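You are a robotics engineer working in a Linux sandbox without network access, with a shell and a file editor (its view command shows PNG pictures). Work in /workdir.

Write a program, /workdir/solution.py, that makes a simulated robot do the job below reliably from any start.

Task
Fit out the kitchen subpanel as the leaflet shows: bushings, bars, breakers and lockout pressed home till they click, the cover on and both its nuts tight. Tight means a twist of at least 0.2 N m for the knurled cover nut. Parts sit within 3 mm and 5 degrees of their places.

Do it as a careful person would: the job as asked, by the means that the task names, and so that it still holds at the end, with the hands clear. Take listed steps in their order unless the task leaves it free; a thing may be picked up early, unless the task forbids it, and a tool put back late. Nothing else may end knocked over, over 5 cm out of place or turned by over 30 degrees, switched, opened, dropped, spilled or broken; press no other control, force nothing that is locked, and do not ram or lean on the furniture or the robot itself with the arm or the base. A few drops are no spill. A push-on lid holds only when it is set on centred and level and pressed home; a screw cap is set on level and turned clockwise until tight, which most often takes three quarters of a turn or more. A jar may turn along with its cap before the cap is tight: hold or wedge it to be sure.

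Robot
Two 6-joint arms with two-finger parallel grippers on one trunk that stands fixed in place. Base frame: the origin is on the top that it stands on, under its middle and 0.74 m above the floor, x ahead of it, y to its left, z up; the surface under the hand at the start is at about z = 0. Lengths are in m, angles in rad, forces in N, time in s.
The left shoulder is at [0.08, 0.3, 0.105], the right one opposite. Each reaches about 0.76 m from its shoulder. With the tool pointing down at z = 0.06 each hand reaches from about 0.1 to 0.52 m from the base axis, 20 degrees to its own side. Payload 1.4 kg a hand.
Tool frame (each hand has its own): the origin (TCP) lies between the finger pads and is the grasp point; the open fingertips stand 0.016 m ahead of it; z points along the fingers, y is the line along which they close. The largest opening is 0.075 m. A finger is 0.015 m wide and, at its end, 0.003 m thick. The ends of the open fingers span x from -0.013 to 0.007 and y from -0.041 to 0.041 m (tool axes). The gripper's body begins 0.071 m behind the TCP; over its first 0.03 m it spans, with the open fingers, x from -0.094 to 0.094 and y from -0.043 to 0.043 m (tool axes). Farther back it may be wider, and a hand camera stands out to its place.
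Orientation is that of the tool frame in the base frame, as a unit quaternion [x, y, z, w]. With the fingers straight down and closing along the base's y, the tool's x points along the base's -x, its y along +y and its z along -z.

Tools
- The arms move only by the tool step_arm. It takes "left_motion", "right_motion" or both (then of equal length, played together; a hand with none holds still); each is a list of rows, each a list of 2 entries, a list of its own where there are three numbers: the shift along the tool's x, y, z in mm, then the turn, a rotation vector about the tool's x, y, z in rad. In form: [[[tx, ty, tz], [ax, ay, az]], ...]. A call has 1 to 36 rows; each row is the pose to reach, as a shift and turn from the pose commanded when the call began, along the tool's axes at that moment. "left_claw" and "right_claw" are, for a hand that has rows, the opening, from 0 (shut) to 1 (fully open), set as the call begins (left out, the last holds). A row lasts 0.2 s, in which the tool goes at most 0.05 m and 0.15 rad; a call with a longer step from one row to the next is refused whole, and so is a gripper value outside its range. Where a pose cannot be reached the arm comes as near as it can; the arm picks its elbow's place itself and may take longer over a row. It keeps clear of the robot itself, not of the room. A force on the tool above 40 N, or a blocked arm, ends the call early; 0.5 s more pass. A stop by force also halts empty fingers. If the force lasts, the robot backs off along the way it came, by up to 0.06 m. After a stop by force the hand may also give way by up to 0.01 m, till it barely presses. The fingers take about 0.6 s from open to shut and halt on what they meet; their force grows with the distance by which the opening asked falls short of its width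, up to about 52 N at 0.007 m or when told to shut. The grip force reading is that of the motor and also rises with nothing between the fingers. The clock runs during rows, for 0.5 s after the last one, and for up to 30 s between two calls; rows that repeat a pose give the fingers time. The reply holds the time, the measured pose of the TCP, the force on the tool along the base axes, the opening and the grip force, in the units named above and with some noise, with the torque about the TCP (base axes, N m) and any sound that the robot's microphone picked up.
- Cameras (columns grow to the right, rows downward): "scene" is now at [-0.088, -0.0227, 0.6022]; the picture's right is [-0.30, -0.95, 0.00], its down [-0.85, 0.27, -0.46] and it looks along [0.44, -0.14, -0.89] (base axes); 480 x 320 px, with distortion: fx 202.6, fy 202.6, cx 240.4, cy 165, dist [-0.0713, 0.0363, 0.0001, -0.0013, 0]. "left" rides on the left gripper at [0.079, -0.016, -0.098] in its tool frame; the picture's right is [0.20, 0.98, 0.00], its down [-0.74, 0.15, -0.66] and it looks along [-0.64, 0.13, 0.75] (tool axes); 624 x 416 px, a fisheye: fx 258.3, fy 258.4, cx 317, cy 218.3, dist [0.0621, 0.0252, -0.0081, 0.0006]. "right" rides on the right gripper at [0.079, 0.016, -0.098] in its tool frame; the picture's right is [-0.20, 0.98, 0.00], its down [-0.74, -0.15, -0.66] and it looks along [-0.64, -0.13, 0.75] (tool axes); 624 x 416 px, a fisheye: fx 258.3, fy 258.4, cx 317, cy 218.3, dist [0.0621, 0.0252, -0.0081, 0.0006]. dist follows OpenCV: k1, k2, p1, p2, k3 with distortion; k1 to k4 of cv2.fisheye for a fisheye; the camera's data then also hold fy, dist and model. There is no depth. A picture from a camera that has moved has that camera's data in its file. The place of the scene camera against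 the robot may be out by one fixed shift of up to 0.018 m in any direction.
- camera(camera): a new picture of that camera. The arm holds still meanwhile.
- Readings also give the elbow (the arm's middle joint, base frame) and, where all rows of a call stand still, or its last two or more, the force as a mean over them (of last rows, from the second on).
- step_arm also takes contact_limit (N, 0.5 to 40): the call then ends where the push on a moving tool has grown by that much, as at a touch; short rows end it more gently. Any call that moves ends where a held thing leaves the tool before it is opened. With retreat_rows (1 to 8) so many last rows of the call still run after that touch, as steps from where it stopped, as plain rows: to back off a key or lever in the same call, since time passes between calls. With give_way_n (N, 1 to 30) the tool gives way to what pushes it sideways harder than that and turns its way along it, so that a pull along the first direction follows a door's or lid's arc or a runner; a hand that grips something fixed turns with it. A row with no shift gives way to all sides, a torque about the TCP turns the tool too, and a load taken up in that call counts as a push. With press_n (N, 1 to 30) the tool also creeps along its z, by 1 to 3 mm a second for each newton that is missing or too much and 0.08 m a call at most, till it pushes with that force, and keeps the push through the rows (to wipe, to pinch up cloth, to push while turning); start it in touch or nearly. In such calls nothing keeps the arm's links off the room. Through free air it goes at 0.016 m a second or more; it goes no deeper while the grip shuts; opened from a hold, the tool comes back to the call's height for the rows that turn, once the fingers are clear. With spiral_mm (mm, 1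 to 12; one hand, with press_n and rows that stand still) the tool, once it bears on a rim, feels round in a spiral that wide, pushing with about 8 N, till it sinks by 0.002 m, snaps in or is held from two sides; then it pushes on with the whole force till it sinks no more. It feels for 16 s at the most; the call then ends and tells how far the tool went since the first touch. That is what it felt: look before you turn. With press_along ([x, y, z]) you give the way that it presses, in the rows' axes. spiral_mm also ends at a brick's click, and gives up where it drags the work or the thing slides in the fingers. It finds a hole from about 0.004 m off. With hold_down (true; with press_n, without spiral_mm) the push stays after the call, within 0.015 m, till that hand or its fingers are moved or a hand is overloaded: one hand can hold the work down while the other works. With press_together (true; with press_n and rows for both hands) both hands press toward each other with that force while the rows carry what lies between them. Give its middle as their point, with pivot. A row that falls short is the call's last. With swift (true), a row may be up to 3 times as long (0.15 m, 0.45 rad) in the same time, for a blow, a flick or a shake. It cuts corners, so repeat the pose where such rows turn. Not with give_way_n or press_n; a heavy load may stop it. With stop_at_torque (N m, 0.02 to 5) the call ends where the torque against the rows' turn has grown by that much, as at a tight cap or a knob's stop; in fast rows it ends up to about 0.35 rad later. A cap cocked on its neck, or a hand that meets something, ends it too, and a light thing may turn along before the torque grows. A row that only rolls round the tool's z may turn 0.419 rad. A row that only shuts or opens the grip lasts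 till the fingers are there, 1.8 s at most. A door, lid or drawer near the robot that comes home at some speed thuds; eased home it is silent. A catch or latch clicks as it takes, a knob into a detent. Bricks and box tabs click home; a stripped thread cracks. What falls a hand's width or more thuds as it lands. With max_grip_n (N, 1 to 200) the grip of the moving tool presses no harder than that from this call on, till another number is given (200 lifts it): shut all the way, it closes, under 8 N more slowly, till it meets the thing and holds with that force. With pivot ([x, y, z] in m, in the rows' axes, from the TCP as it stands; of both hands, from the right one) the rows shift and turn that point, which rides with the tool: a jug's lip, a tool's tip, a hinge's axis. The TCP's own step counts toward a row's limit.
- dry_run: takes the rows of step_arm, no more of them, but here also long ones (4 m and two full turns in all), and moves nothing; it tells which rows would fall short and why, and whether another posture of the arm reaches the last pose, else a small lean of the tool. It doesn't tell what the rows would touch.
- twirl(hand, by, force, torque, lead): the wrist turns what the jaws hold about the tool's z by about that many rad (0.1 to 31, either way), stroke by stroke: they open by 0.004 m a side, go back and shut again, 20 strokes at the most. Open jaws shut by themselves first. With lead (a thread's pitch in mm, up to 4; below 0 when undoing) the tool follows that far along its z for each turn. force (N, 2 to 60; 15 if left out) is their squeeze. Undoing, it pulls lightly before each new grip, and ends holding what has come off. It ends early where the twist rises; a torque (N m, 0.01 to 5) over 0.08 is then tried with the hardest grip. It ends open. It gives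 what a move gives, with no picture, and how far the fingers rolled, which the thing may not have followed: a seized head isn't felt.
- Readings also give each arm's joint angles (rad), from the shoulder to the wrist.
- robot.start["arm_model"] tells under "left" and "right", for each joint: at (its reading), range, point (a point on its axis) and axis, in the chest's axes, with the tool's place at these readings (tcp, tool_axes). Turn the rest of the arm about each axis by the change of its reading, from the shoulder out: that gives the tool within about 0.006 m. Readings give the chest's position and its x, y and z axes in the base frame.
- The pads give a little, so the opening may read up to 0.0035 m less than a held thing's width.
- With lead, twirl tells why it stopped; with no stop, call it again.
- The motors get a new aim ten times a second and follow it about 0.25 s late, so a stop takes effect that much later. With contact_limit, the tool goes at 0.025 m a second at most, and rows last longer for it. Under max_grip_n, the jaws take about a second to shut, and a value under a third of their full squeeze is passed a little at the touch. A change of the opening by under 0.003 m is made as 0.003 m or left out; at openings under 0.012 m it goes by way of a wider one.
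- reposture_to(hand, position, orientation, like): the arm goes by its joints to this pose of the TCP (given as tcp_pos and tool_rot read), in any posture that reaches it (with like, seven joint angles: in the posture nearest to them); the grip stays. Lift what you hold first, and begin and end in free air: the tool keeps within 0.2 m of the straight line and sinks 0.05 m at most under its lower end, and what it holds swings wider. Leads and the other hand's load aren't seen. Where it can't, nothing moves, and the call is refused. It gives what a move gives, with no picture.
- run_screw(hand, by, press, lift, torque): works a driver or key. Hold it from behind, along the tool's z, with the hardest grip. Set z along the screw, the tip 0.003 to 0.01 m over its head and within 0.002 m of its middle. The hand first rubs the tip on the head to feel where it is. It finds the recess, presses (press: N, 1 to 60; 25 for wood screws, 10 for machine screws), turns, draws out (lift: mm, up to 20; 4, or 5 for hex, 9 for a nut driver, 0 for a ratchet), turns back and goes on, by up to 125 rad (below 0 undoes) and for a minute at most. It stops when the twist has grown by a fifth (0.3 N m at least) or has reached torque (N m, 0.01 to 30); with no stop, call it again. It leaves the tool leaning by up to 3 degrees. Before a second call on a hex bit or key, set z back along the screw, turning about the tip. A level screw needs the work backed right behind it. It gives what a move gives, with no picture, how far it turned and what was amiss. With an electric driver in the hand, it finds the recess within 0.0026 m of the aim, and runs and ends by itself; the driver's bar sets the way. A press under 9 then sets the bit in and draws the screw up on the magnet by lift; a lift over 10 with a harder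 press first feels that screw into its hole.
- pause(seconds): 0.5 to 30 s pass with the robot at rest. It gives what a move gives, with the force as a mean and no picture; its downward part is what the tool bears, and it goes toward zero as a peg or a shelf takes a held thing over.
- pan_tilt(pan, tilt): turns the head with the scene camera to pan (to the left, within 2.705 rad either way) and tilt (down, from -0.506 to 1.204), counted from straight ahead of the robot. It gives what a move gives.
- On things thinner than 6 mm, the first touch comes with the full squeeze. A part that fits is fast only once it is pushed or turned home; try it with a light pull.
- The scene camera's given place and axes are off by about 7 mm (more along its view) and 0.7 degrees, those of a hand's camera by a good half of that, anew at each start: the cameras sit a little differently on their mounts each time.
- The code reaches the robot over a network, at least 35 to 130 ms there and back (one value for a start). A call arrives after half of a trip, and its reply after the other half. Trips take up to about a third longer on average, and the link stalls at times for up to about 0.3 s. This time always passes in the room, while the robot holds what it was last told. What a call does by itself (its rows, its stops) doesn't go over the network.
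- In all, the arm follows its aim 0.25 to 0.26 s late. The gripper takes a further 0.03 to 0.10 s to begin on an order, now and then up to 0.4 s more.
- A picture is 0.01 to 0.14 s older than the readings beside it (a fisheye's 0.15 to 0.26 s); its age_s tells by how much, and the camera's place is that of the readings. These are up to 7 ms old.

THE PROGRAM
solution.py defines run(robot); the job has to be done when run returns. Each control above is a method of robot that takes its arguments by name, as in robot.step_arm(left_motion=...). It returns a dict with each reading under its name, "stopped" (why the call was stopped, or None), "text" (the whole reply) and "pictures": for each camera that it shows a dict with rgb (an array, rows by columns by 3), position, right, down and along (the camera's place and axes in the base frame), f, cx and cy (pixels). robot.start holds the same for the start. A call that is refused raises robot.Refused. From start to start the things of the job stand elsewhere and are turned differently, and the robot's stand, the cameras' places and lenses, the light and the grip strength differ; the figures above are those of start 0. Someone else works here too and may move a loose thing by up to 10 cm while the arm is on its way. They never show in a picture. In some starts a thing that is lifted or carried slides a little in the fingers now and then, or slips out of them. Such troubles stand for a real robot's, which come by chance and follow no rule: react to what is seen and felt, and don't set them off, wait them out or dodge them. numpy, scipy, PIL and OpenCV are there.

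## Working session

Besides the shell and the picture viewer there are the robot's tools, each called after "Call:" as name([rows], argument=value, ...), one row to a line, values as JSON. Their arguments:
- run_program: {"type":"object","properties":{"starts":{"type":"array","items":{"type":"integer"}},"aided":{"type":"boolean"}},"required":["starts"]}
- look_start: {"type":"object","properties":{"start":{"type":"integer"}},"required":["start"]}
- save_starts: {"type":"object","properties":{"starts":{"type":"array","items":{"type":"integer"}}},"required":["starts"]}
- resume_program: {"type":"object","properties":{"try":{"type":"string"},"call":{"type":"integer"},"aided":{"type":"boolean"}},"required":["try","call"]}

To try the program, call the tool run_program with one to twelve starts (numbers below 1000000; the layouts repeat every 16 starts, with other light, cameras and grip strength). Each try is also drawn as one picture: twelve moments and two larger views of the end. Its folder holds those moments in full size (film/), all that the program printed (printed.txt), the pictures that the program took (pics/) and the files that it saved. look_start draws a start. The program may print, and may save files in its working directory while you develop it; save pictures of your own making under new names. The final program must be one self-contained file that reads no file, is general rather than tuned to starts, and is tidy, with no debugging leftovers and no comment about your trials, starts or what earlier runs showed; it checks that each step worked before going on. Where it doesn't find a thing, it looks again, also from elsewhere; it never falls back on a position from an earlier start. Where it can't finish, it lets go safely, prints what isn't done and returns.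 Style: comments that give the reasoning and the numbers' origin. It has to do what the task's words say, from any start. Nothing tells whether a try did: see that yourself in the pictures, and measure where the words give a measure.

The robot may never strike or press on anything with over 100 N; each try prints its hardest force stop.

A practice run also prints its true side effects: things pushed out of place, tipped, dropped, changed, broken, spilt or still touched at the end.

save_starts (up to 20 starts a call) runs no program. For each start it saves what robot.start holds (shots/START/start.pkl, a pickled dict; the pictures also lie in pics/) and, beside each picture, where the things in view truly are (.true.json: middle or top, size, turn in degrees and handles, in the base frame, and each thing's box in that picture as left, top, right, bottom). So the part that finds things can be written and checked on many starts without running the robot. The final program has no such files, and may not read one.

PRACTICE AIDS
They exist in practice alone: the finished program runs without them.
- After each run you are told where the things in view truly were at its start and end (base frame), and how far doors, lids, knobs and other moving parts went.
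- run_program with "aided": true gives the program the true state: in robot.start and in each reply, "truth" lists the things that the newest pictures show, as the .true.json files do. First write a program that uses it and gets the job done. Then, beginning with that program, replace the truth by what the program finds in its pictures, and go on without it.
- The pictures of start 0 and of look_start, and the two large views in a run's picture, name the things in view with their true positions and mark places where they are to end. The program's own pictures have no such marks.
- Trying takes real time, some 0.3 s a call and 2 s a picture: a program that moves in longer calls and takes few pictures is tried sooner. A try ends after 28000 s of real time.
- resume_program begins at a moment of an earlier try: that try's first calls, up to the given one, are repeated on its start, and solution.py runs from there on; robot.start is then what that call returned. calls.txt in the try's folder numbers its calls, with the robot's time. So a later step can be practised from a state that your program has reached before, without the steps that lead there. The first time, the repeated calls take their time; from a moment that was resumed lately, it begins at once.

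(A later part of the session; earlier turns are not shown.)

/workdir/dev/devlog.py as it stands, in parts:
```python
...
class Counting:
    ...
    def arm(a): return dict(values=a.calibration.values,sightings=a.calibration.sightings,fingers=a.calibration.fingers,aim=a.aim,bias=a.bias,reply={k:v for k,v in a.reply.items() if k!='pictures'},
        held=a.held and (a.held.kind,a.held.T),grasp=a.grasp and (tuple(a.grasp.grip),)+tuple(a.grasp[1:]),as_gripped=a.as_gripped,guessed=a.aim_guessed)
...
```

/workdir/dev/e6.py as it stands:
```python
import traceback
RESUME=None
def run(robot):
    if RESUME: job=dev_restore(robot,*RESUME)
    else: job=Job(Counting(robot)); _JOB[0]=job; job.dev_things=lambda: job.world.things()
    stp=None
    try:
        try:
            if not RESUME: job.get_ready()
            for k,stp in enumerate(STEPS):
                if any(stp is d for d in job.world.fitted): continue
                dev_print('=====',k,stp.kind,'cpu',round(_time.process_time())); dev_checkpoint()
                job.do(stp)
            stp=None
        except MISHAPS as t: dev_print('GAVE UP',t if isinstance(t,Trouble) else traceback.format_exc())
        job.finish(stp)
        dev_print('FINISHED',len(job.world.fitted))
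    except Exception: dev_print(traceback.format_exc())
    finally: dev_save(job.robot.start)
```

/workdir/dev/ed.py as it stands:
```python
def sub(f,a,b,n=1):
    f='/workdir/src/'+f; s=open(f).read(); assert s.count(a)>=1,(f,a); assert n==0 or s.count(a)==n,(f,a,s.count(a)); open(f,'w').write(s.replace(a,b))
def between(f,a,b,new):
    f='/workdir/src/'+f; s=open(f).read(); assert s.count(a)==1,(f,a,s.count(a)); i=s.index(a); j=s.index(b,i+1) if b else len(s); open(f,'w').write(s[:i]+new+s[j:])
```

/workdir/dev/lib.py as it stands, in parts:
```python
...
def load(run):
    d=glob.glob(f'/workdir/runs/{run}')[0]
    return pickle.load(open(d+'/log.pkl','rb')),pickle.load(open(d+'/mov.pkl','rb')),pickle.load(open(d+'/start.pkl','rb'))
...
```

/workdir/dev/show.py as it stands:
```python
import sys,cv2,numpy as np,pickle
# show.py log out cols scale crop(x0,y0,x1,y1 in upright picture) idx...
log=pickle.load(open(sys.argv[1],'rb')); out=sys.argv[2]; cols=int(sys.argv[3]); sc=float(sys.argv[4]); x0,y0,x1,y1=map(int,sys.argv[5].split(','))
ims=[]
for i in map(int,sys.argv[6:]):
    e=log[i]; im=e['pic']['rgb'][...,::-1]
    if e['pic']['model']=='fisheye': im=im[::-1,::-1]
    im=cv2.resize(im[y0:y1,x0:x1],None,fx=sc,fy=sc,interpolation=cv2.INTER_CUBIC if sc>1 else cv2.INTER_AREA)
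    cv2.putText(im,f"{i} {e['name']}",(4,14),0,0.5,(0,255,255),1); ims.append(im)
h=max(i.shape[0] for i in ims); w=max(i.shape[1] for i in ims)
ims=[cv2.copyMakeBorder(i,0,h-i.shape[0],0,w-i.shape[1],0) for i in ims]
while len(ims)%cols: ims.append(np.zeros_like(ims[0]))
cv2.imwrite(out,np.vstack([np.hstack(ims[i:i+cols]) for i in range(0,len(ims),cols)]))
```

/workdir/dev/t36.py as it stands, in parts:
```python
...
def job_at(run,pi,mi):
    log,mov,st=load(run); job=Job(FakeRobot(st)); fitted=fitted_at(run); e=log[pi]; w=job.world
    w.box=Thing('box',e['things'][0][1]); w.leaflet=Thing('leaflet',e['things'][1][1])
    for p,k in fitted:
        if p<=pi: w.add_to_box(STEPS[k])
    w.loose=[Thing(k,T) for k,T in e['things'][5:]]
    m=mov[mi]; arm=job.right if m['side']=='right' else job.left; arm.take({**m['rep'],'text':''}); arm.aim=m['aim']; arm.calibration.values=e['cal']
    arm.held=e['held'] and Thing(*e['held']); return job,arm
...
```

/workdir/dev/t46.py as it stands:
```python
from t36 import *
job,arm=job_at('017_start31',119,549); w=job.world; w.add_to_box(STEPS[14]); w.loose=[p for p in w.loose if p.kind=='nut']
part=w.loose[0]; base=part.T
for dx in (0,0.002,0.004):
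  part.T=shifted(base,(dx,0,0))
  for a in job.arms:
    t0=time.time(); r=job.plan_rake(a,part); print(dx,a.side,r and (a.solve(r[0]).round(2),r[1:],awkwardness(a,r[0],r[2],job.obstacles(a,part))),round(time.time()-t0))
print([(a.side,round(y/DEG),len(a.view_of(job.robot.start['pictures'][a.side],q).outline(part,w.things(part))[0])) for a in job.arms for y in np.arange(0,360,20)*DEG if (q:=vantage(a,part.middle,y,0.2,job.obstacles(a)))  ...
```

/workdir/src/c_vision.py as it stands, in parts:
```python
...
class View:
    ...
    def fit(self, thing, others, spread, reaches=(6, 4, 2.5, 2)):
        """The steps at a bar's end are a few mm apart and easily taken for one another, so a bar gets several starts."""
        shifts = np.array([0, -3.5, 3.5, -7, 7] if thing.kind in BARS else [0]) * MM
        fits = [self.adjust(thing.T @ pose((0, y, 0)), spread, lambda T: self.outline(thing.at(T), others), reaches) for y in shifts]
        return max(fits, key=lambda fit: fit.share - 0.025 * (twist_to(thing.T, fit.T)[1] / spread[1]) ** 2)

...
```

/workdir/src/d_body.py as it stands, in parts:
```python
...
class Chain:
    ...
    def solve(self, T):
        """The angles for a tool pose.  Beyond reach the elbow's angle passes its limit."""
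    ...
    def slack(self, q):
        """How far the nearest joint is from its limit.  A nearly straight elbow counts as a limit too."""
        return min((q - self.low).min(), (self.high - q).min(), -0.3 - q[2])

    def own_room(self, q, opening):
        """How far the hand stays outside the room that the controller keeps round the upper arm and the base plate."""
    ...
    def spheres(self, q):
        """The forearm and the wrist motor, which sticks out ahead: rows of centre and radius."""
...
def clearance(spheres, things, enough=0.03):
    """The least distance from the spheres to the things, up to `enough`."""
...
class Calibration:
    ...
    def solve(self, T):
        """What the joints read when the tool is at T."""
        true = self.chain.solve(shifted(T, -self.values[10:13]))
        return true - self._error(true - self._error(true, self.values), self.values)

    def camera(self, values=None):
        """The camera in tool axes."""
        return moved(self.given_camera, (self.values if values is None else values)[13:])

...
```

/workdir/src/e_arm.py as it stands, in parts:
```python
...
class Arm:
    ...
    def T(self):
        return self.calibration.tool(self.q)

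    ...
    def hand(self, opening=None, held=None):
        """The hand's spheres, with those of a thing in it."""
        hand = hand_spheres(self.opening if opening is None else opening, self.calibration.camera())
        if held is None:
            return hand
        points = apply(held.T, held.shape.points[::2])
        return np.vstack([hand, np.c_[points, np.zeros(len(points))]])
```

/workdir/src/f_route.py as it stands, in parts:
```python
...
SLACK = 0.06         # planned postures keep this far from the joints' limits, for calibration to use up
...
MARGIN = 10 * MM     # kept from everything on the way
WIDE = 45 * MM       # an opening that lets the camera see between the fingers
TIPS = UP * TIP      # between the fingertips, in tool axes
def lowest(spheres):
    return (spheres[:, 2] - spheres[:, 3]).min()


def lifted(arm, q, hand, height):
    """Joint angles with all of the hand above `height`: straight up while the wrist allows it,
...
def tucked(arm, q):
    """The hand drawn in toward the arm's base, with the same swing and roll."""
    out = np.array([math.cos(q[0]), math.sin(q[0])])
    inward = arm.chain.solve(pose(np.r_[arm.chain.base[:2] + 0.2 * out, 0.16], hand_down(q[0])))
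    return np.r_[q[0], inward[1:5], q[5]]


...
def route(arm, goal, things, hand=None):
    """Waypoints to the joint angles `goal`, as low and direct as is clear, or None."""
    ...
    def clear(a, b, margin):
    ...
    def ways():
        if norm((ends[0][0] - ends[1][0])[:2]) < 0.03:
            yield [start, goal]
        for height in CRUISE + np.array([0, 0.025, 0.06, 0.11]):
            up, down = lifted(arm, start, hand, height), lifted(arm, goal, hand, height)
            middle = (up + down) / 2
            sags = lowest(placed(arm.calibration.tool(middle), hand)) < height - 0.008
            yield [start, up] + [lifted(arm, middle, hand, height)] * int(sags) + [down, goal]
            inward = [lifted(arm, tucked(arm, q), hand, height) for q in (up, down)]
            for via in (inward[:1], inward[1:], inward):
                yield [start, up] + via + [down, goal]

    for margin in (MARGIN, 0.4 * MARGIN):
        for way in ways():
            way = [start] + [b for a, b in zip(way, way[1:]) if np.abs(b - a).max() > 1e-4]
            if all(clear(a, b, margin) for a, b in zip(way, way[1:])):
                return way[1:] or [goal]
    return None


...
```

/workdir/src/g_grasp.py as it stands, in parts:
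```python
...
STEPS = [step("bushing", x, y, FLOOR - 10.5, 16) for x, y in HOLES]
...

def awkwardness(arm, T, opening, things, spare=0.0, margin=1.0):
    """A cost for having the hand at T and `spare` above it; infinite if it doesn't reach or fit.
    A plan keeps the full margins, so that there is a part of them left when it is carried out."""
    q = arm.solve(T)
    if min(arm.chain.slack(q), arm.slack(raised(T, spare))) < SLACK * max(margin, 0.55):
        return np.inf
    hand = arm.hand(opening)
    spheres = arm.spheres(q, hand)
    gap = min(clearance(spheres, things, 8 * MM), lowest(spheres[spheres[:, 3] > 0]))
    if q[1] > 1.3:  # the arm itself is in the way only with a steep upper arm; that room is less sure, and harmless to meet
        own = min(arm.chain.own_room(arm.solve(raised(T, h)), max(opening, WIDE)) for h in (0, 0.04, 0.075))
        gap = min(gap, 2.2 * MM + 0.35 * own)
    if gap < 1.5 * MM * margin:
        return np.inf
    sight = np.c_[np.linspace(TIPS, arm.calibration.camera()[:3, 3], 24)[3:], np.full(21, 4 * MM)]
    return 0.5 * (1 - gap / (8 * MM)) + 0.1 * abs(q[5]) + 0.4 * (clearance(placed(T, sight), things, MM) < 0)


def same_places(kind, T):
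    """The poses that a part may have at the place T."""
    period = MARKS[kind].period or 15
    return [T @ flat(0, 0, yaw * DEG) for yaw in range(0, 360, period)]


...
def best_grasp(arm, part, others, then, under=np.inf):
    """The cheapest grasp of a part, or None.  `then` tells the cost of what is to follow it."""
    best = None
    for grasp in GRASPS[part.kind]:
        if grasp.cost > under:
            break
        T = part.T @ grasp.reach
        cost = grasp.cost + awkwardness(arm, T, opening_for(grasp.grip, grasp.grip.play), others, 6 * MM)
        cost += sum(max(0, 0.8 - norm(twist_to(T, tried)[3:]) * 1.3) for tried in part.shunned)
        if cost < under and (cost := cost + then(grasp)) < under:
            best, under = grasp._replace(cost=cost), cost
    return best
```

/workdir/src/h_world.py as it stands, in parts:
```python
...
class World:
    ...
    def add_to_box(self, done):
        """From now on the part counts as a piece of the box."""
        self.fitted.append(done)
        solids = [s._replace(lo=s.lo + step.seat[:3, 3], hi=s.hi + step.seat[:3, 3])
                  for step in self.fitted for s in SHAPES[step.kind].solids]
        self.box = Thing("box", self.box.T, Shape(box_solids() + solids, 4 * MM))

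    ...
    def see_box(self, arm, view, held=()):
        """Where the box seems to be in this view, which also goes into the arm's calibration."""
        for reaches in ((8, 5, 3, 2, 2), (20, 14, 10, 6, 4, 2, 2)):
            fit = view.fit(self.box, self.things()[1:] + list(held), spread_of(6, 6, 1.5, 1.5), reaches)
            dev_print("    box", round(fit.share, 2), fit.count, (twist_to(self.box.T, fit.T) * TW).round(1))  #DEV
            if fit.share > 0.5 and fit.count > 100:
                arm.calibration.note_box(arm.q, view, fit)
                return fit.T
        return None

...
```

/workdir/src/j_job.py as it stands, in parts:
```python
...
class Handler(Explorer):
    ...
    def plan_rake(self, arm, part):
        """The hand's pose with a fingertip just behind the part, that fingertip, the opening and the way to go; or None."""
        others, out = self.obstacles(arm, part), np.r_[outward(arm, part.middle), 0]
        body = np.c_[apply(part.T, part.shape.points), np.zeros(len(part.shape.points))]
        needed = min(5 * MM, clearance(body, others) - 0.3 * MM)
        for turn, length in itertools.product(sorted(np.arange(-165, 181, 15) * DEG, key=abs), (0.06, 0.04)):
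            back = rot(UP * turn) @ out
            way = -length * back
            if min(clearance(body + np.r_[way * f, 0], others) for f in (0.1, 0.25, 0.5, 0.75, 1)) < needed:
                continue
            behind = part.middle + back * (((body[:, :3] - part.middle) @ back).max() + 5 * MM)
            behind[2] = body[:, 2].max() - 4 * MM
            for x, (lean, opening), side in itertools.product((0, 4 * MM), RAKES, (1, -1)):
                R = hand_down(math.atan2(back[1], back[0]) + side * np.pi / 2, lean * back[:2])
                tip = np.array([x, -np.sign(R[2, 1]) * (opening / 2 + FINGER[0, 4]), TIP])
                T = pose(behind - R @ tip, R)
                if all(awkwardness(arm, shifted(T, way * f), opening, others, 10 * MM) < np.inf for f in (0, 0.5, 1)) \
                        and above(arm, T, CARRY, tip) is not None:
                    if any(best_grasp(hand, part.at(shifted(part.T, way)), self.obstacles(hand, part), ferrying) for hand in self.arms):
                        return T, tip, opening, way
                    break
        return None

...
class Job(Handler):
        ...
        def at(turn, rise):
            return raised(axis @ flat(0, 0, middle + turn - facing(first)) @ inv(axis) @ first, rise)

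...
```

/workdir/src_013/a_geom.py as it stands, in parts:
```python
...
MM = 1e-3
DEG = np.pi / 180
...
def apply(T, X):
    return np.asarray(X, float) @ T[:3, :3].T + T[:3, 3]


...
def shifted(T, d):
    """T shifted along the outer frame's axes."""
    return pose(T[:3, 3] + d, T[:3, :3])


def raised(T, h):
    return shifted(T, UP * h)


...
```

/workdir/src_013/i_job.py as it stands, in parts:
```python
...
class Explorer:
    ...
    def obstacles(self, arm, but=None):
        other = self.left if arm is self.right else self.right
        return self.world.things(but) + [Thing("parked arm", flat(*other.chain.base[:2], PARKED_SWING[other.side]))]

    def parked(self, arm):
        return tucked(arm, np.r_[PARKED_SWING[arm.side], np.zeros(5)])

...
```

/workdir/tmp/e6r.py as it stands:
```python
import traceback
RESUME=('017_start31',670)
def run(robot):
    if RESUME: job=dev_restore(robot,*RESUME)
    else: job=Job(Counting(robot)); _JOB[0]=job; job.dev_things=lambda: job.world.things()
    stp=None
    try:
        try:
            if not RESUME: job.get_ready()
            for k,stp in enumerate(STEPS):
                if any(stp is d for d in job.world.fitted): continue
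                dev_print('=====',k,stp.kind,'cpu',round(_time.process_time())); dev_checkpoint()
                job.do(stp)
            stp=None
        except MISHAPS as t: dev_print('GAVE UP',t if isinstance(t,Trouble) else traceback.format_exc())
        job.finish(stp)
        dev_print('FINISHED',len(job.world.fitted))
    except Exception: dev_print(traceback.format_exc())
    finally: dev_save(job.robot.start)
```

```bash
cd /workdir; python dev/sum.py 018_start31 0 1300 | grep -v "stroke" | cut -c1-190
```

```text
## 018_start31
[0s p0 m0] ===== 15 nut cpu 1
[0s p0 m0] ckpt 670
[1113s p1 m1] box 0.73 639 [ 0.3 -0.2 0.4 -0.1 -0.1 0.4]
[1113s p1 m1] aside [0.114 0.106 0.001] [0.114 0.107 0. ]
[1113s p1 m1] rake left [ 0.454 -0.093 0. ] [-0.57 0.77 -1.2 1.31 -0.86 0.96] [0. 0.04 0.018] 0.075 [-0. 0.06 -0. ]
[1134s p2 m3] box 0.86 415 [-3.8 -1.6 1.5 -0.2 0.6 -0.2]
[1134s p2 m3] rake left [ 0.451 -0.095 -0. ] [-0.57 0.77 -1.21 1.32 -0.86 0.96] [0. 0.04 0.018] 0.075 [ 0. 0.06 -0. ]
[1141s p3 m4] box 0.81 328 [-3.5 -0.7 1.6 -0.3 0.6 -0.2]
[1141s p3 m4] rake left [ 0.451 -0.095 -0. ] [-0.57 0.77 -1.21 1.32 -0.86 0.96] [0. 0.04 0.018] 0.075 [ 0. 0.06 -0. ]
[1152s p3 m10] rake on [-0.3 -4.5 3.4] [-1.4 0.8 1.6]
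[1155s p4 m11] raked [-0.9 47.4 0.3] [ 3.8 -5.1 6. ]
[1159s p6 m13] TROUBLE no clear way for the left arm
[1186s p9 m17] UNSEEN nut
[1189s p10 m18] UNSEEN nut
[1194s p11 m19] box 0.82 629 [-0.8 -0.4 1.2 0.3 0.2 -0.3]
[1194s p11 m19] aside [ 0.113 0.153 -0.002] [0.111 0.153 0. ]
[1199s p12 m20] box 0.87 114 [-0.1 -0.1 0.9 -0.6 -0.3 0.2]
[1199s p12 m20] pick right nut 85 [-0.6 0.3 -0.2 0. 0. 0. ] z -0.2 cost 2.16 lean 0.0 0.0 play 4.0 0
[1202s p13 m21] box 0.81 91 [-0.6 -0.1 0.9 -0.6 -0.5 -0.4]
[1202s p13 m21] box 0.86 91 [-1. -0.5 1.7 -0.9 -0.8 -0.6]
[1202s p13 m21] UNSEEN nut
[1205s p14 m22] box 0.81 112 [-0. -0.4 2.1 -0.7 -0.1 0.2]
[1205s p14 m22] pick right nut 85 [ 0.1 -0.4 0.5 0. 0. 0. ] z 0.4 cost 3.0 lean 0.0 0.0 play 4.0 0
[1207s p15 m23] box 0.84 94 [-0.4 -0.2 1.2 -0.7 -0.6 -0.4]
[1207s p15 m23] box 0.83 94 [-0.4 -0.3 1.4 -0.8 -0.6 -0.4]
[1207s p15 m23] UNSEEN nut
[1212s p16 m24] box 0.82 187 [-0.7 -0.8 1. -0.9 0.1 0.3]
[1212s p16 m24] pick right nut 85 [-1. -0.2 -1.8 0. 0. 0. ] z -1.5 cost 3.71 lean 0.0 0.0 play 4.0 0
[1214s p17 m25] box 0.81 101 [ 0.2 -1.2 2.5 -0.8 0. 0. ]
[1214s p17 m25] pick right nut 23 [ 1.6 -0.9 1.9 0. 0. 0. ] z 0.4 cost 3.71 lean 0.0 0.0 play 4.0 0
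[1223s p17 m33] bench 12.9 [-5.9 -4. -1.1]
[1227s p17 m35] TROUBLE the fingers don't get down beside the nut
[1249s p20 m39] pick left nut 86 [-1.1 -5.8 0.2 0. 0. 0. ] z 0.3 cost 1.64 lean 0.4 0.0 play 8.0 0
[1251s p21 m40] pick left nut 24 [-0.2 -0.4 2.5 0. 0. 0. ] z 2.9 cost 1.64 lean 0.4 0.0 play 8.0 0
[1254s p22 m41] pick left nut 86 [ 1. -0.5 -3. 0. 0. 0. ] z -0.1 cost 1.81 lean 0.5 0.0 play 8.0 0
[1256s p23 m42] pick left nut 24 [ 2.1 -2.7 0.2 0. 0. 0. ] z 0.2 cost 1.81 lean 0.5 0.0 play 8.0 0
[1259s p24 m43] pick left nut 86 [-2.9 2. 0.8 0. 0. 0. ] z 0.9 cost 1.81 lean 0.6 0.0 play 8.0 0
[1261s p25 m44] pick left nut 24 [-7.7 4.7 -8. 0. 0. 0. ] z -7.1 cost 1.81 lean 0.6 0.0 play 8.0 0
[1268s p26 m45] box 0.65 104 [ 0. -5.1 6.6 -2.6 3.4 1.3]
[1268s p26 m45] pick left nut 86 [ 3.3 -3. 0.4 0. 0. 0. ] z -6.7 cost 1.89 lean 0.0 0.0 play 8.0 0
[1272s p27 m46] pick left nut 85 [3.8 2.8 1. 0. 0. 0. ] z -5.7 cost 3.27 lean 0.4 0.0 play 4.0 4.5
[1272s p27 m46] TROUBLE the nut can't be made out
[1275s p29 m48] new nut [ 0.449 -0.051 0.002] 0
[1291s p30 m50] UNSEEN nut
[1294s p31 m51] UNSEEN nut
[1298s p32 m52] box 0.8 492 [-0.7 -0.2 0.9 0.3 0.2 -0.4]
[1298s p32 m52] aside [ 0.111 0.153 -0. ] [ 0.111 0.153 -0. ]
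```

```bash
cd /workdir && python dev/sum.py 018_start31 1298 1400 | grep -v "stroke" | cut -c1-170; cd dev;  python show.py ../runs/018_start31/log.pkl ../tmp/a.png 3 0.75 0,0,624,416 0 2 3 4 5 6 16 17 24
```

```text
## 018_start31
[1298s p32 m52] box 0.8 492 [-0.7 -0.2 0.9 0.3 0.2 -0.4]
[1298s p32 m52] aside [ 0.111 0.153 -0. ] [ 0.111 0.153 -0. ]
[1304s p33 m53] box 0.78 172 [-0.5 -0.5 2.1 -0.9 0.1 0.3]
[1304s p33 m53] pick right nut 85 [-1.4 0.2 -0.5 0. 0. 0. ] z -0.5 cost 1.73 lean 0.0 0.0 play 4.0 0
[1306s p34 m54] pick right nut 23 [1.9 0.6 0.4 0. 0. 0. ] z -0.1 cost 1.73 lean 0.0 0.0 play 4.0 0
[1316s p34 m61] bench 1.6 [-5.5 -3.6 -0.2]
[1317s p34 m63] at grasp [ 0.2 -0.2 0.4] [-6. -4.8 -1. ]
[1319s p34 m64] gripped 24.8 25 [0.1 0.1 0.4] [-5.3 -4.2 0.9]
[1319s p35 m64] hold 0.75 21 [ 0.6 -0.7 -0.1 -0.1 -0.1 0. ]
[1321s p36 m65] hold 0.6 59 [ 0.1 0. 0.2 0. -0. -0. ]
[1327s p37 m66] held 447 0.87 [ 0. -0. 0.4] 0.88 [-0.1 0.1 0.3] 24.8
[1327s p37 m66] box 0.79 602 [ 0.9 -2.2 -0.6 -0.7 -0.2 0.2]
[1327s p37 m66] align nut 16 [-1. -1.3 -2.9 -0.8 1. -0.1]
[1328s p37 m68] ckpt 775 aligned
[1334s p37 m71] lowered (0, 0) [-0.9 -0.9 5.2 0.2 0.1 0.1] [0.6 0.4 1.3]
```

View /workdir/tmp/a.png

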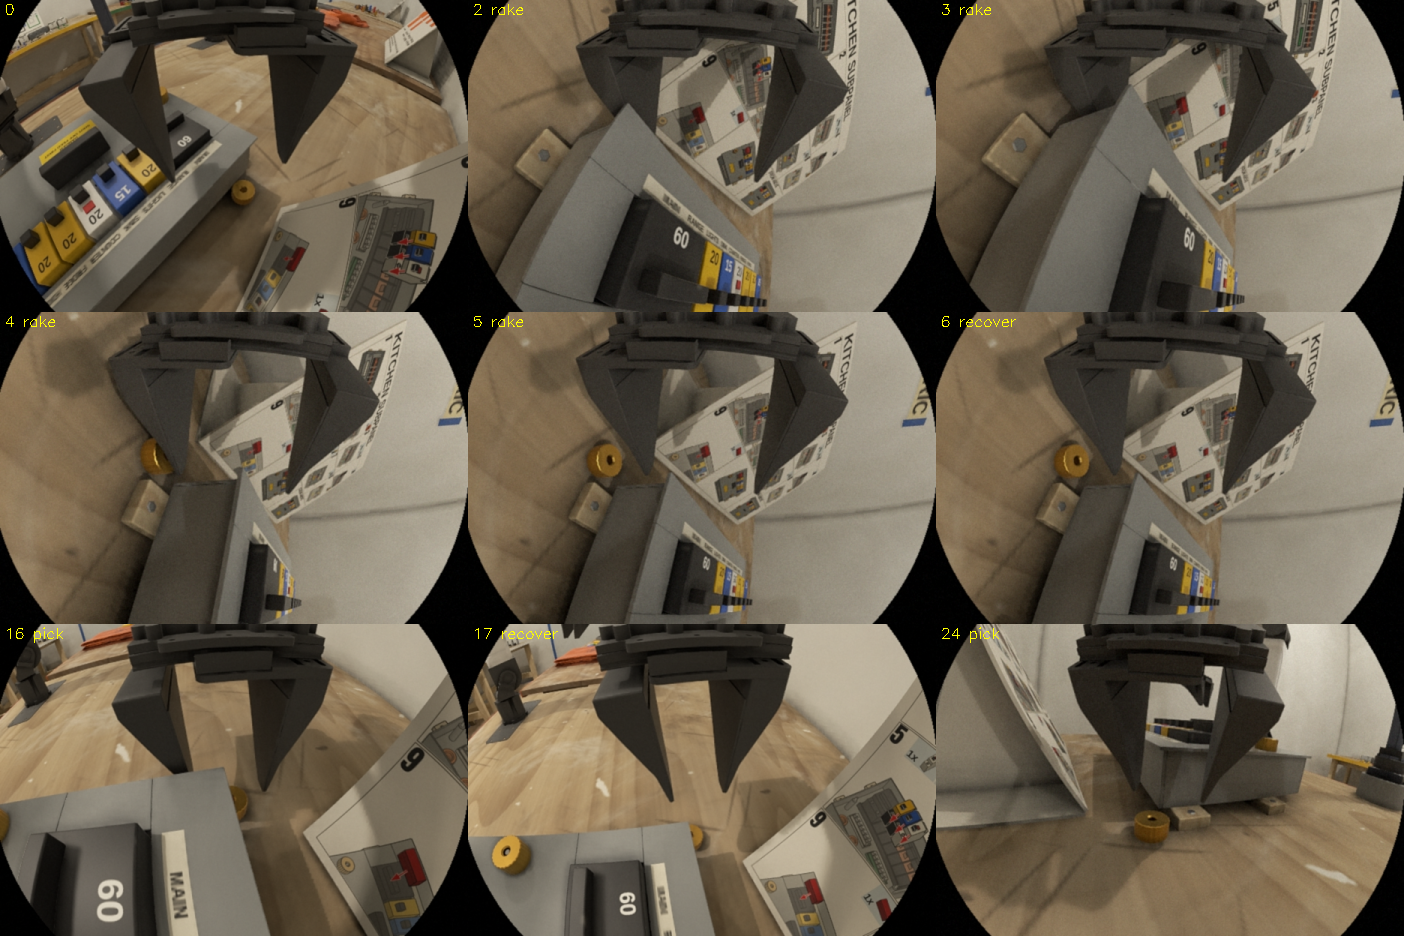

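```bash
cd /workdir/dev && cat > t47.py <<'E'
from t36 import *
log,mov,st=load('018_start31'); job,arm=job_at('018_start31',6,12); w=job.world
for s in STEPS[:15]: w.add_to_box(s)
print(arm.side,arm.q,arm.opening,arm.T[:3,3]); hand=arm.hand(); O=job.obstacles(arm); goal=job.parked(arm)
for h in (0.09,0.115,0.15):
    up=lifted(arm,arm.q,hand,h); dn=lifted(arm,goal,hand,h); tk=lifted(arm,tucked(arm,up),hand,h)
    for name,a,b in (('rise',arm.q,up),('mid',up,dn),('tuck',up,tk)):
        print(h,name,[(min((round(clearance(arm.spheres(q,hand),[t])*1000),t.kind[:4]) for t in O),round(arm.chain.slack(q),2)) for q in np.linspace(a,b,9)])
print(route(arm,goal,O,hand))
E
python t47.py
```

```text
left [-0.463  0.883 -1.326  1.307 -1.034  0.869] 0.0748 [ 0.449 -0.063  0.085]
0.09 rise [((2, 'box'), np.float64(0.5)), ((2, 'box'), np.float64(0.5)), ((3, 'box'), np.float64(0.5)), ((-1, 'box'), np.float64(0.5)), ((0, 'box'), np.float64(0.5)), ((7, 'box'), np.float64(0.5)), ((13, 'box'), np.float64(0.5)), ((19, 'box'), np.float64(0.5)), ((25, 'box'), np.float64(0.5))]
0.09 mid [((25, 'box'), np.float64(0.5)), ((30, 'box'), np.float64(0.63)), ((30, 'box'), np.float64(0.76)), ((30, 'box'), np.float64(0.87)), ((30, 'box'), np.float64(0.71)), ((30, 'box'), np.float64(0.55)), ((30, 'box'), np.float64(0.4)), ((30, 'box'), np.float64(0.24)), ((30, 'box'), np.float64(0.08))]
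0.09 tuck [((25, 'box'), np.float64(0.5)), ((30, 'box'), np.float64(0.63)), ((30, 'box'), np.float64(0.76)), ((30, 'box'), np.float64(0.87)), ((30, 'box'), np.float64(0.71)), ((30, 'box'), np.float64(0.55)), ((30, 'box'), np.float64(0.4)), ((30, 'box'), np.float64(0.24)), ((30, 'box'), np.float64(0.08))]
0.115 rise [((2, 'box'), np.float64(0.5)), ((3, 'box'), np.float64(0.5)), ((-1, 'box'), np.float64(0.5)), ((3, 'box'), np.float64(0.5)), ((13, 'box'), np.float64(0.5)), ((22, 'box'), np.float64(0.5)), ((30, 'box'), np.float64(0.5)), ((30, 'box'), np.float64(0.5)), ((30, 'box'), np.float64(0.5))]
0.115 mid [((30, 'box'), np.float64(0.5)), ((30, 'box'), np.float64(0.63)), ((30, 'box'), np.float64(0.76)), ((30, 'box'), np.float64(0.82)), ((30, 'box'), np.float64(0.67)), ((30, 'box'), np.float64(0.52)), ((30, 'box'), np.float64(0.37)), ((30, 'box'), np.float64(0.22)), ((30, 'box'), np.float64(0.08))]
0.115 tuck [((30, 'box'), np.float64(0.5)), ((30, 'box'), np.float64(0.63)), ((30, 'box'), np.float64(0.76)), ((30, 'box'), np.float64(0.82)), ((30, 'box'), np.float64(0.67)), ((30, 'box'), np.float64(0.52)), ((30, 'box'), np.float64(0.37)), ((30, 'box'), np.float64(0.22)), ((30, 'box'), np.float64(0.08))]
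0.15 rise [((2, 'box'), np.float64(0.5)), ((3, 'box'), np.float64(0.5)), ((3, 'box'), np.float64(0.5)), ((16, 'box'), np.float64(0.5)), ((30, 'box'), np.float64(0.5)), ((30, 'box'), np.float64(0.5)), ((30, 'box'), np.float64(0.5)), ((30, 'box'), np.float64(0.5)), ((30, 'box'), np.float64(0.5))]
0.15 mid [((30, 'box'), np.float64(0.5)), ((30, 'box'), np.float64(0.63)), ((30, 'box'), np.float64(0.76)), ((30, 'box'), np.float64(0.74)), ((30, 'box'), np.float64(0.61)), ((30, 'box'), np.float64(0.47)), ((30, 'box'), np.float64(0.34)), ((30, 'box'), np.float64(0.21)), ((30, 'box'), np.float64(0.08))]
0.15 tuck [((30, 'box'), np.float64(0.5)), ((30, 'box'), np.float64(0.63)), ((30, 'box'), np.float64(0.76)), ((30, 'box'), np.float64(0.74)), ((30, 'box'), np.float64(0.61)), ((30, 'box'), np.float64(0.47)), ((30, 'box'), np.float64(0.34)), ((30, 'box'), np.float64(0.21)), ((30, 'box'), np.float64(0.08))]
None
```

```bash
cd /workdir/dev && python - <<'E'
from ed import *
between('g_grasp.py','def awkwardness(','def same_places','''def blocked(arm, T, point, things):
    """Whether something stands between a point and the camera of a hand at T."""
    sight = np.linspace(point, apply(T, arm.calibration.camera()[:3, 3]), 24)[3:]
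    return clearance(np.c_[sight, np.full(len(sight), 4 * MM)], things, MM) < 0


def awkwardness(arm, T, opening, things, spare=0.0, margin=1.0):
    """A cost for having the hand at T and `spare` above it; infinite if it doesn't reach or fit.
    A plan keeps the full margins, so that there is a part of them left when it is carried out."""
    q = arm.solve(T)
    if min(arm.chain.slack(q), arm.slack(raised(T, spare))) < SLACK * max(margin, 0.55):
        return np.inf
    spheres = arm.spheres(q, arm.hand(opening))
    gap = min(clearance(spheres, things, 8 * MM), lowest(spheres[spheres[:, 3] > 0]))
    if 0 < gap < 8 * MM:  # the cover juts out, so there may be less room on the way down
        gap = min(clearance(spheres + (0, 0, h, 0), things, gap) for h in (0.015, 0.03))
    if q[1] > 1.3:  # the arm itself is in the way only with a steep upper arm; that room is less sure, and harmless to meet
        own = min(arm.chain.own_room(arm.solve(raised(T, h)), max(opening, WIDE)) for h in (0, 0.04, 0.075))
        gap = min(gap, 2.2 * MM + 0.35 * own)
    if gap < 1.5 * MM * margin:
        return np.inf
    return 0.5 * (1 - gap / (8 * MM)) + 0.1 * abs(q[5]) + 0.4 * blocked(arm, T, apply(T, TIPS), things)


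''')
sub('g_grasp.py','''        if cost < under and (cost := cost + then(grasp)) < under:
''','''        if cost < under and (cost := cost + then(grasp) + blocked(arm, raised(T, 20 * MM), part.middle, others)) < under:
''')
sub('f_route.py','''    for margin in (MARGIN, 0.4 * MARGIN):
        for way in ways():
            way = [start] + [b for a, b in zip(way, way[1:]) if np.abs(b - a).max() > 1e-4]
            if all(clear(a, b, margin) for a, b in zip(way, way[1:])):
                return way[1:] or [goal]
''','''    # As a last resort the first leg goes unchecked: straight up is the way that the hand came down.
    for margin, first in ((MARGIN, 0), (0.4 * MARGIN, 0), (0.4 * MARGIN, 1)):
        for way in ways():
            if all(clear(a, b, margin) for a, b in zip(way[first:], way[first + 1:])):
                return [b for a, b in zip(way, way[1:]) if np.abs(b - a).max() > 1e-4] or [goal]
''')
sub('f_route.py','''            yield [start, goal]
''','''            yield [start, start, goal]
''')
sub('j_job.py','''        for turn, length in itertools.product(sorted(np.arange(-165, 181, 15) * DEG, key=abs), (0.06, 0.04)):
''','''        turns = sorted(np.arange(-165, 181, 15) * DEG, key=abs)
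        for under, turn, length in itertools.product((1.6, np.inf), turns, (0.06, 0.09, 0.04)):  # best to an easy grasp
''')
sub('j_job.py','''                    if any(best_grasp(hand, part.at(shifted(part.T, way)), self.obstacles(hand, part), ferrying) for hand in self.arms):
''','''                    there = part.at(shifted(part.T, way))
                    if any(best_grasp(hand, there, self.obstacles(hand, part), ferrying, under) for hand in self.arms):
''')
sub('h_world.py','fit.share > 0.5 and fit.count > 100:','fit.share > 0.5 and fit.count > 80:')
E
python t47.py | tail -1; (python t9.py 15 1 14 3 4 12 2 7 > /tmp/o1 & python t9.py 0 5 6 8 9 10 11 13 > /tmp/o2; wait; cat /tmp/o1 /tmp/o2); python t46.py | cut -c1-200
```

```text
[array([-0.463,  0.953, -1.236,  1.147, -1.034,  0.869]), array([ 0.698,  1.67 , -1.541, -0.129,  0.   ,  0.   ])]
15 bus bus bus bus:.1/.0 neu:.5/.0 gro:L mai yel blu whi:.4/.0 yel yel:.1/.0 blu cov:.3/.0 nut:L:.6/.0 [nut [ 0.443 -0.093] r=0.435 rake [('left', 0.0, np.float64(0.6), array([0.001, 0.06 ]))] 2s] 40
1 bus bus bus bus:.3/.0 neu:.5/.2 gro:L:.2/.0 mai yel blu whi:.2/.0 yel yel blu cov:.3/.0 nut:L:.4/.0 nut:L:.6/.0 33
14 bus bus bus bus:.1/.0 neu:.6/.0 gro:L mai yel blu whi:.2/.0 yel yel blu cov:.4/.0 nut:L:.2/.0 [nut [0.619 0.015] r=0.627 rake [('right', 0.025, np.float64(0.9), array([-0.06 ,  0.001])), ('left', 0.0, np.float64(0.6), array([-0.053,  0.027]))] 1s] 34
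3 bus bus bus bus:.1/.0 neu:.1/.0 gro:L mai yel blu whi:.2/.0 yel yel:.1/.0 blu cov:.2/.0 nut:L:.4/.0 [nut [0.649 0.005] r=0.659 rake [('left', 0.0, np.float64(0.7), array([-0.054,  0.027]))] 1s] 31
4 bus bus bus bus1:.3/.0 neu:.4/.2 gro:L:.0/.1 mai yel blu whi:.1/.0 yel yel blu cov:.4/.0 nut:L:.6/.0 [nut [0.675 0.028] r=0.673 rake [('right', 0.05, np.float64(1.0), array([-0.035, -0.019])), ('left', 0.0, np.float64(0.8), array([-0.055,  0.024]))] 0s] 40
12 bus bus bus bus:.1/.0 neu:.3/.0 gro:L mai yel blu whi:.5/.0 yel yel blu cov:.2/.0 nut [nut [0.677 0.02 ] r=0.678 rake [('left', 0.0, np.float64(0.8), array([-0.055,  0.025]))] 1s] 29
2 bus bus bus bus1:.4/.0 neu:.6/.0 gro:.5/.3 mai yel blu whi:.2/.0 yel:.1/.0 yel:.2/.0 blu cov:.3/.0 nut nut:L:.4/.0 43
7 bus bus bus bus1:.1/.0 neu:.3/.0 gro:L:.3/.0 mai yel blu whi:.3/.0 yel:.1/.0 yel:.1/.0 blu cov:.3/.0 nut:L:.5/.0 nut:L:.7/.0 36
0 bus bus bus bus:.1/.0 neu:.1/.1 gro:L:.1/.1 mai yel blu whi:.2/.0 yel yel:.1/.0 blu cov:.3/.0 nut:L:.7/.0 nut:L:.8/.0 35
5 bus bus bus bus:.1/.0 neu:.0/.3 gro:L:.1/.0 mai yel blu whi:.5/.0 yel yel:.1/.0 blu cov:.3/.0 nut:L [nut [0.664 0.026] r=0.663 rake [('left', 0.0, np.float64(0.8), array([-0.055,  0.025]))] 1s] 28
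6 bus bus bus bus:.1/.0 neu:.2/.1 gro:.3/.0 mai yel blu whi:.6/.0 yel:.1/.0 yel:.2/.0 blu cov nut nut:R:.6/.0 25
8 bus bus bus bus1:.1/.0 neu:.7/.0 gro:.7/.0 mai yel blu whi:.2/.0 yel:.1/.0 yel:.3/.0 blu cov:.3/.0 nut nut:L:.5/.0 39
9 bus bus bus bus:R1:.6/.0 neu gro:L:.2/.0 mai yel blu whi:.1/.0 yel yel blu cov:.3/.0 nut:L:.5/.0 nut:L:.6/.0 43
10 bus bus bus bus:.1/.0 neu:.2/.1 gro:L mai yel blu whi:.1/.0 yel yel blu cov:.4/.0 nut:L nut2 42
11 bus bus bus bus:.1/.0 neu:.2/.0 gro:L mai yel blu whi:.1/.0 yel yel blu cov:.4/.0 nut:L:.4/.0 nut:L:.8/.0 33
13 bus bus bus bus:.1/.0 neu:.0/.3 gro:L mai yel blu whi:.5/.0 yel yel:.2/.0 blu cov:.2/.0 nut:L nut:L:.7/.0 32
0 right None 6
0 left (array([-0.55,  0.65, -0.95,  0.99, -0.8 ,  0.85]), (array([0.004, 0.027, 0.018]), 0.05, array([ 0.  ,  0.06, -0.  ])), np.float64(0.8279745380399313)) 2
0.002 right None 1
0.002 left (array([-0.54,  0.67, -1.03,  1.15, -0.87,  0.92]), (array([0.004, 0.04 , 0.018]), 0.075, array([ 0.  ,  0.06, -0.  ])), np.float64(0.49247496711896854)) 1
0.004 right None 1
0.004 left (array([-0.55,  0.65, -0.96,  1.  , -0.8 ,  0.85]), (array([0.   , 0.027, 0.018]), 0.05, array([-0.  ,  0.06, -0.  ])), np.float64(0.8312649000077957)) 1
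[('right', 0, 0), ('right', 20, 0), ('right', 40, 0), ('right', 60, 0), ('right', 80, 0), ('right', 100, 41), ('right', 120, 80), ('right', 140, 79), ('right', 280, 78), ('right', 300, 39), ('right', 
```

```bash
cd /workdir && ls && ls dev src && wc -l src/*.py && cat dev/res.sh dev/build.sh && ls runs | tail -8
```

```text
__pycache__
dev
pics
runs
shots
solution.py
src
src_013
start0
tmp
dev:
ba.py
ba2.py
base0.py
base1.py
build.sh
cam.py
devlog.py
e1.py
e10.py
e2.py
e3.py
e4.py
e5.py
e6.py
e7.py
e8.py
e9.py
ed.py
fitfinger.py
fitgeo.py
fitgeo2.py
geo.py
kin.py
lib.py
low.py
mkck.py
mklay.py
mkset.py
mkset2.py
mv.py
res.sh
sfm.py
shapes_dev.py
show.py
sum.py
sum.sh
t1.py
t10.py
t11.py
t12.py
t13.py
t14.py
t15.py
t16.py
t17.py
t18.py
t19.py
t2.py
t20.py
t21.py
t22.py
t23.py
t24.py
t25.py
t26.py
t3.py
t30.py
t31.py
t32.py
t33.py
t34.py
t35.py
t36.py
t37.py
t38.py
t39.py
t4.py
t40.py
t41.py
t42.py
t43.py
t44.py
t45.py
t46.py
t47.py
t5.py
t6.py
t7.py
t8.py
t9.py
tile.py

src:
a_geom.py
b_shapes.py
c_vision.py
c_vision2.py
d_body.py
e_arm.py
f_route.py
g_grasp.py
h_world.py
i_job.py
j_job.py
   155 src/a_geom.py
   186 src/b_shapes.py
   195 src/c_vision.py
   201 src/c_vision2.py
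   208 src/d_body.py
   203 src/e_arm.py
   115 src/f_route.py
   131 src/g_grasp.py
   103 src/h_world.py
   137 src/i_job.py
   587 src/j_job.py
  2221 total
#!/bin/bash
# res.sh [run call] : development build, resuming from a checkpoint if given
cd /workdir; if [ -n "$1" ]; then sed "s/^RESUME=None/RESUME=('$1',$2)/" dev/e6.py > tmp/e6r.py; else cp dev/e6.py tmp/e6r.py; fi; dev/build.sh tmp/e6r.py
#!/bin/bash
# build.sh [extra files...] : development build
cd /workdir; cat src/*.py dev/devlog.py "$@" > solution.py; python -m py_compile solution.py
013_start4
013_start5
014_start21
015_start21
016_start21
017_start30
017_start31
018_start31
```

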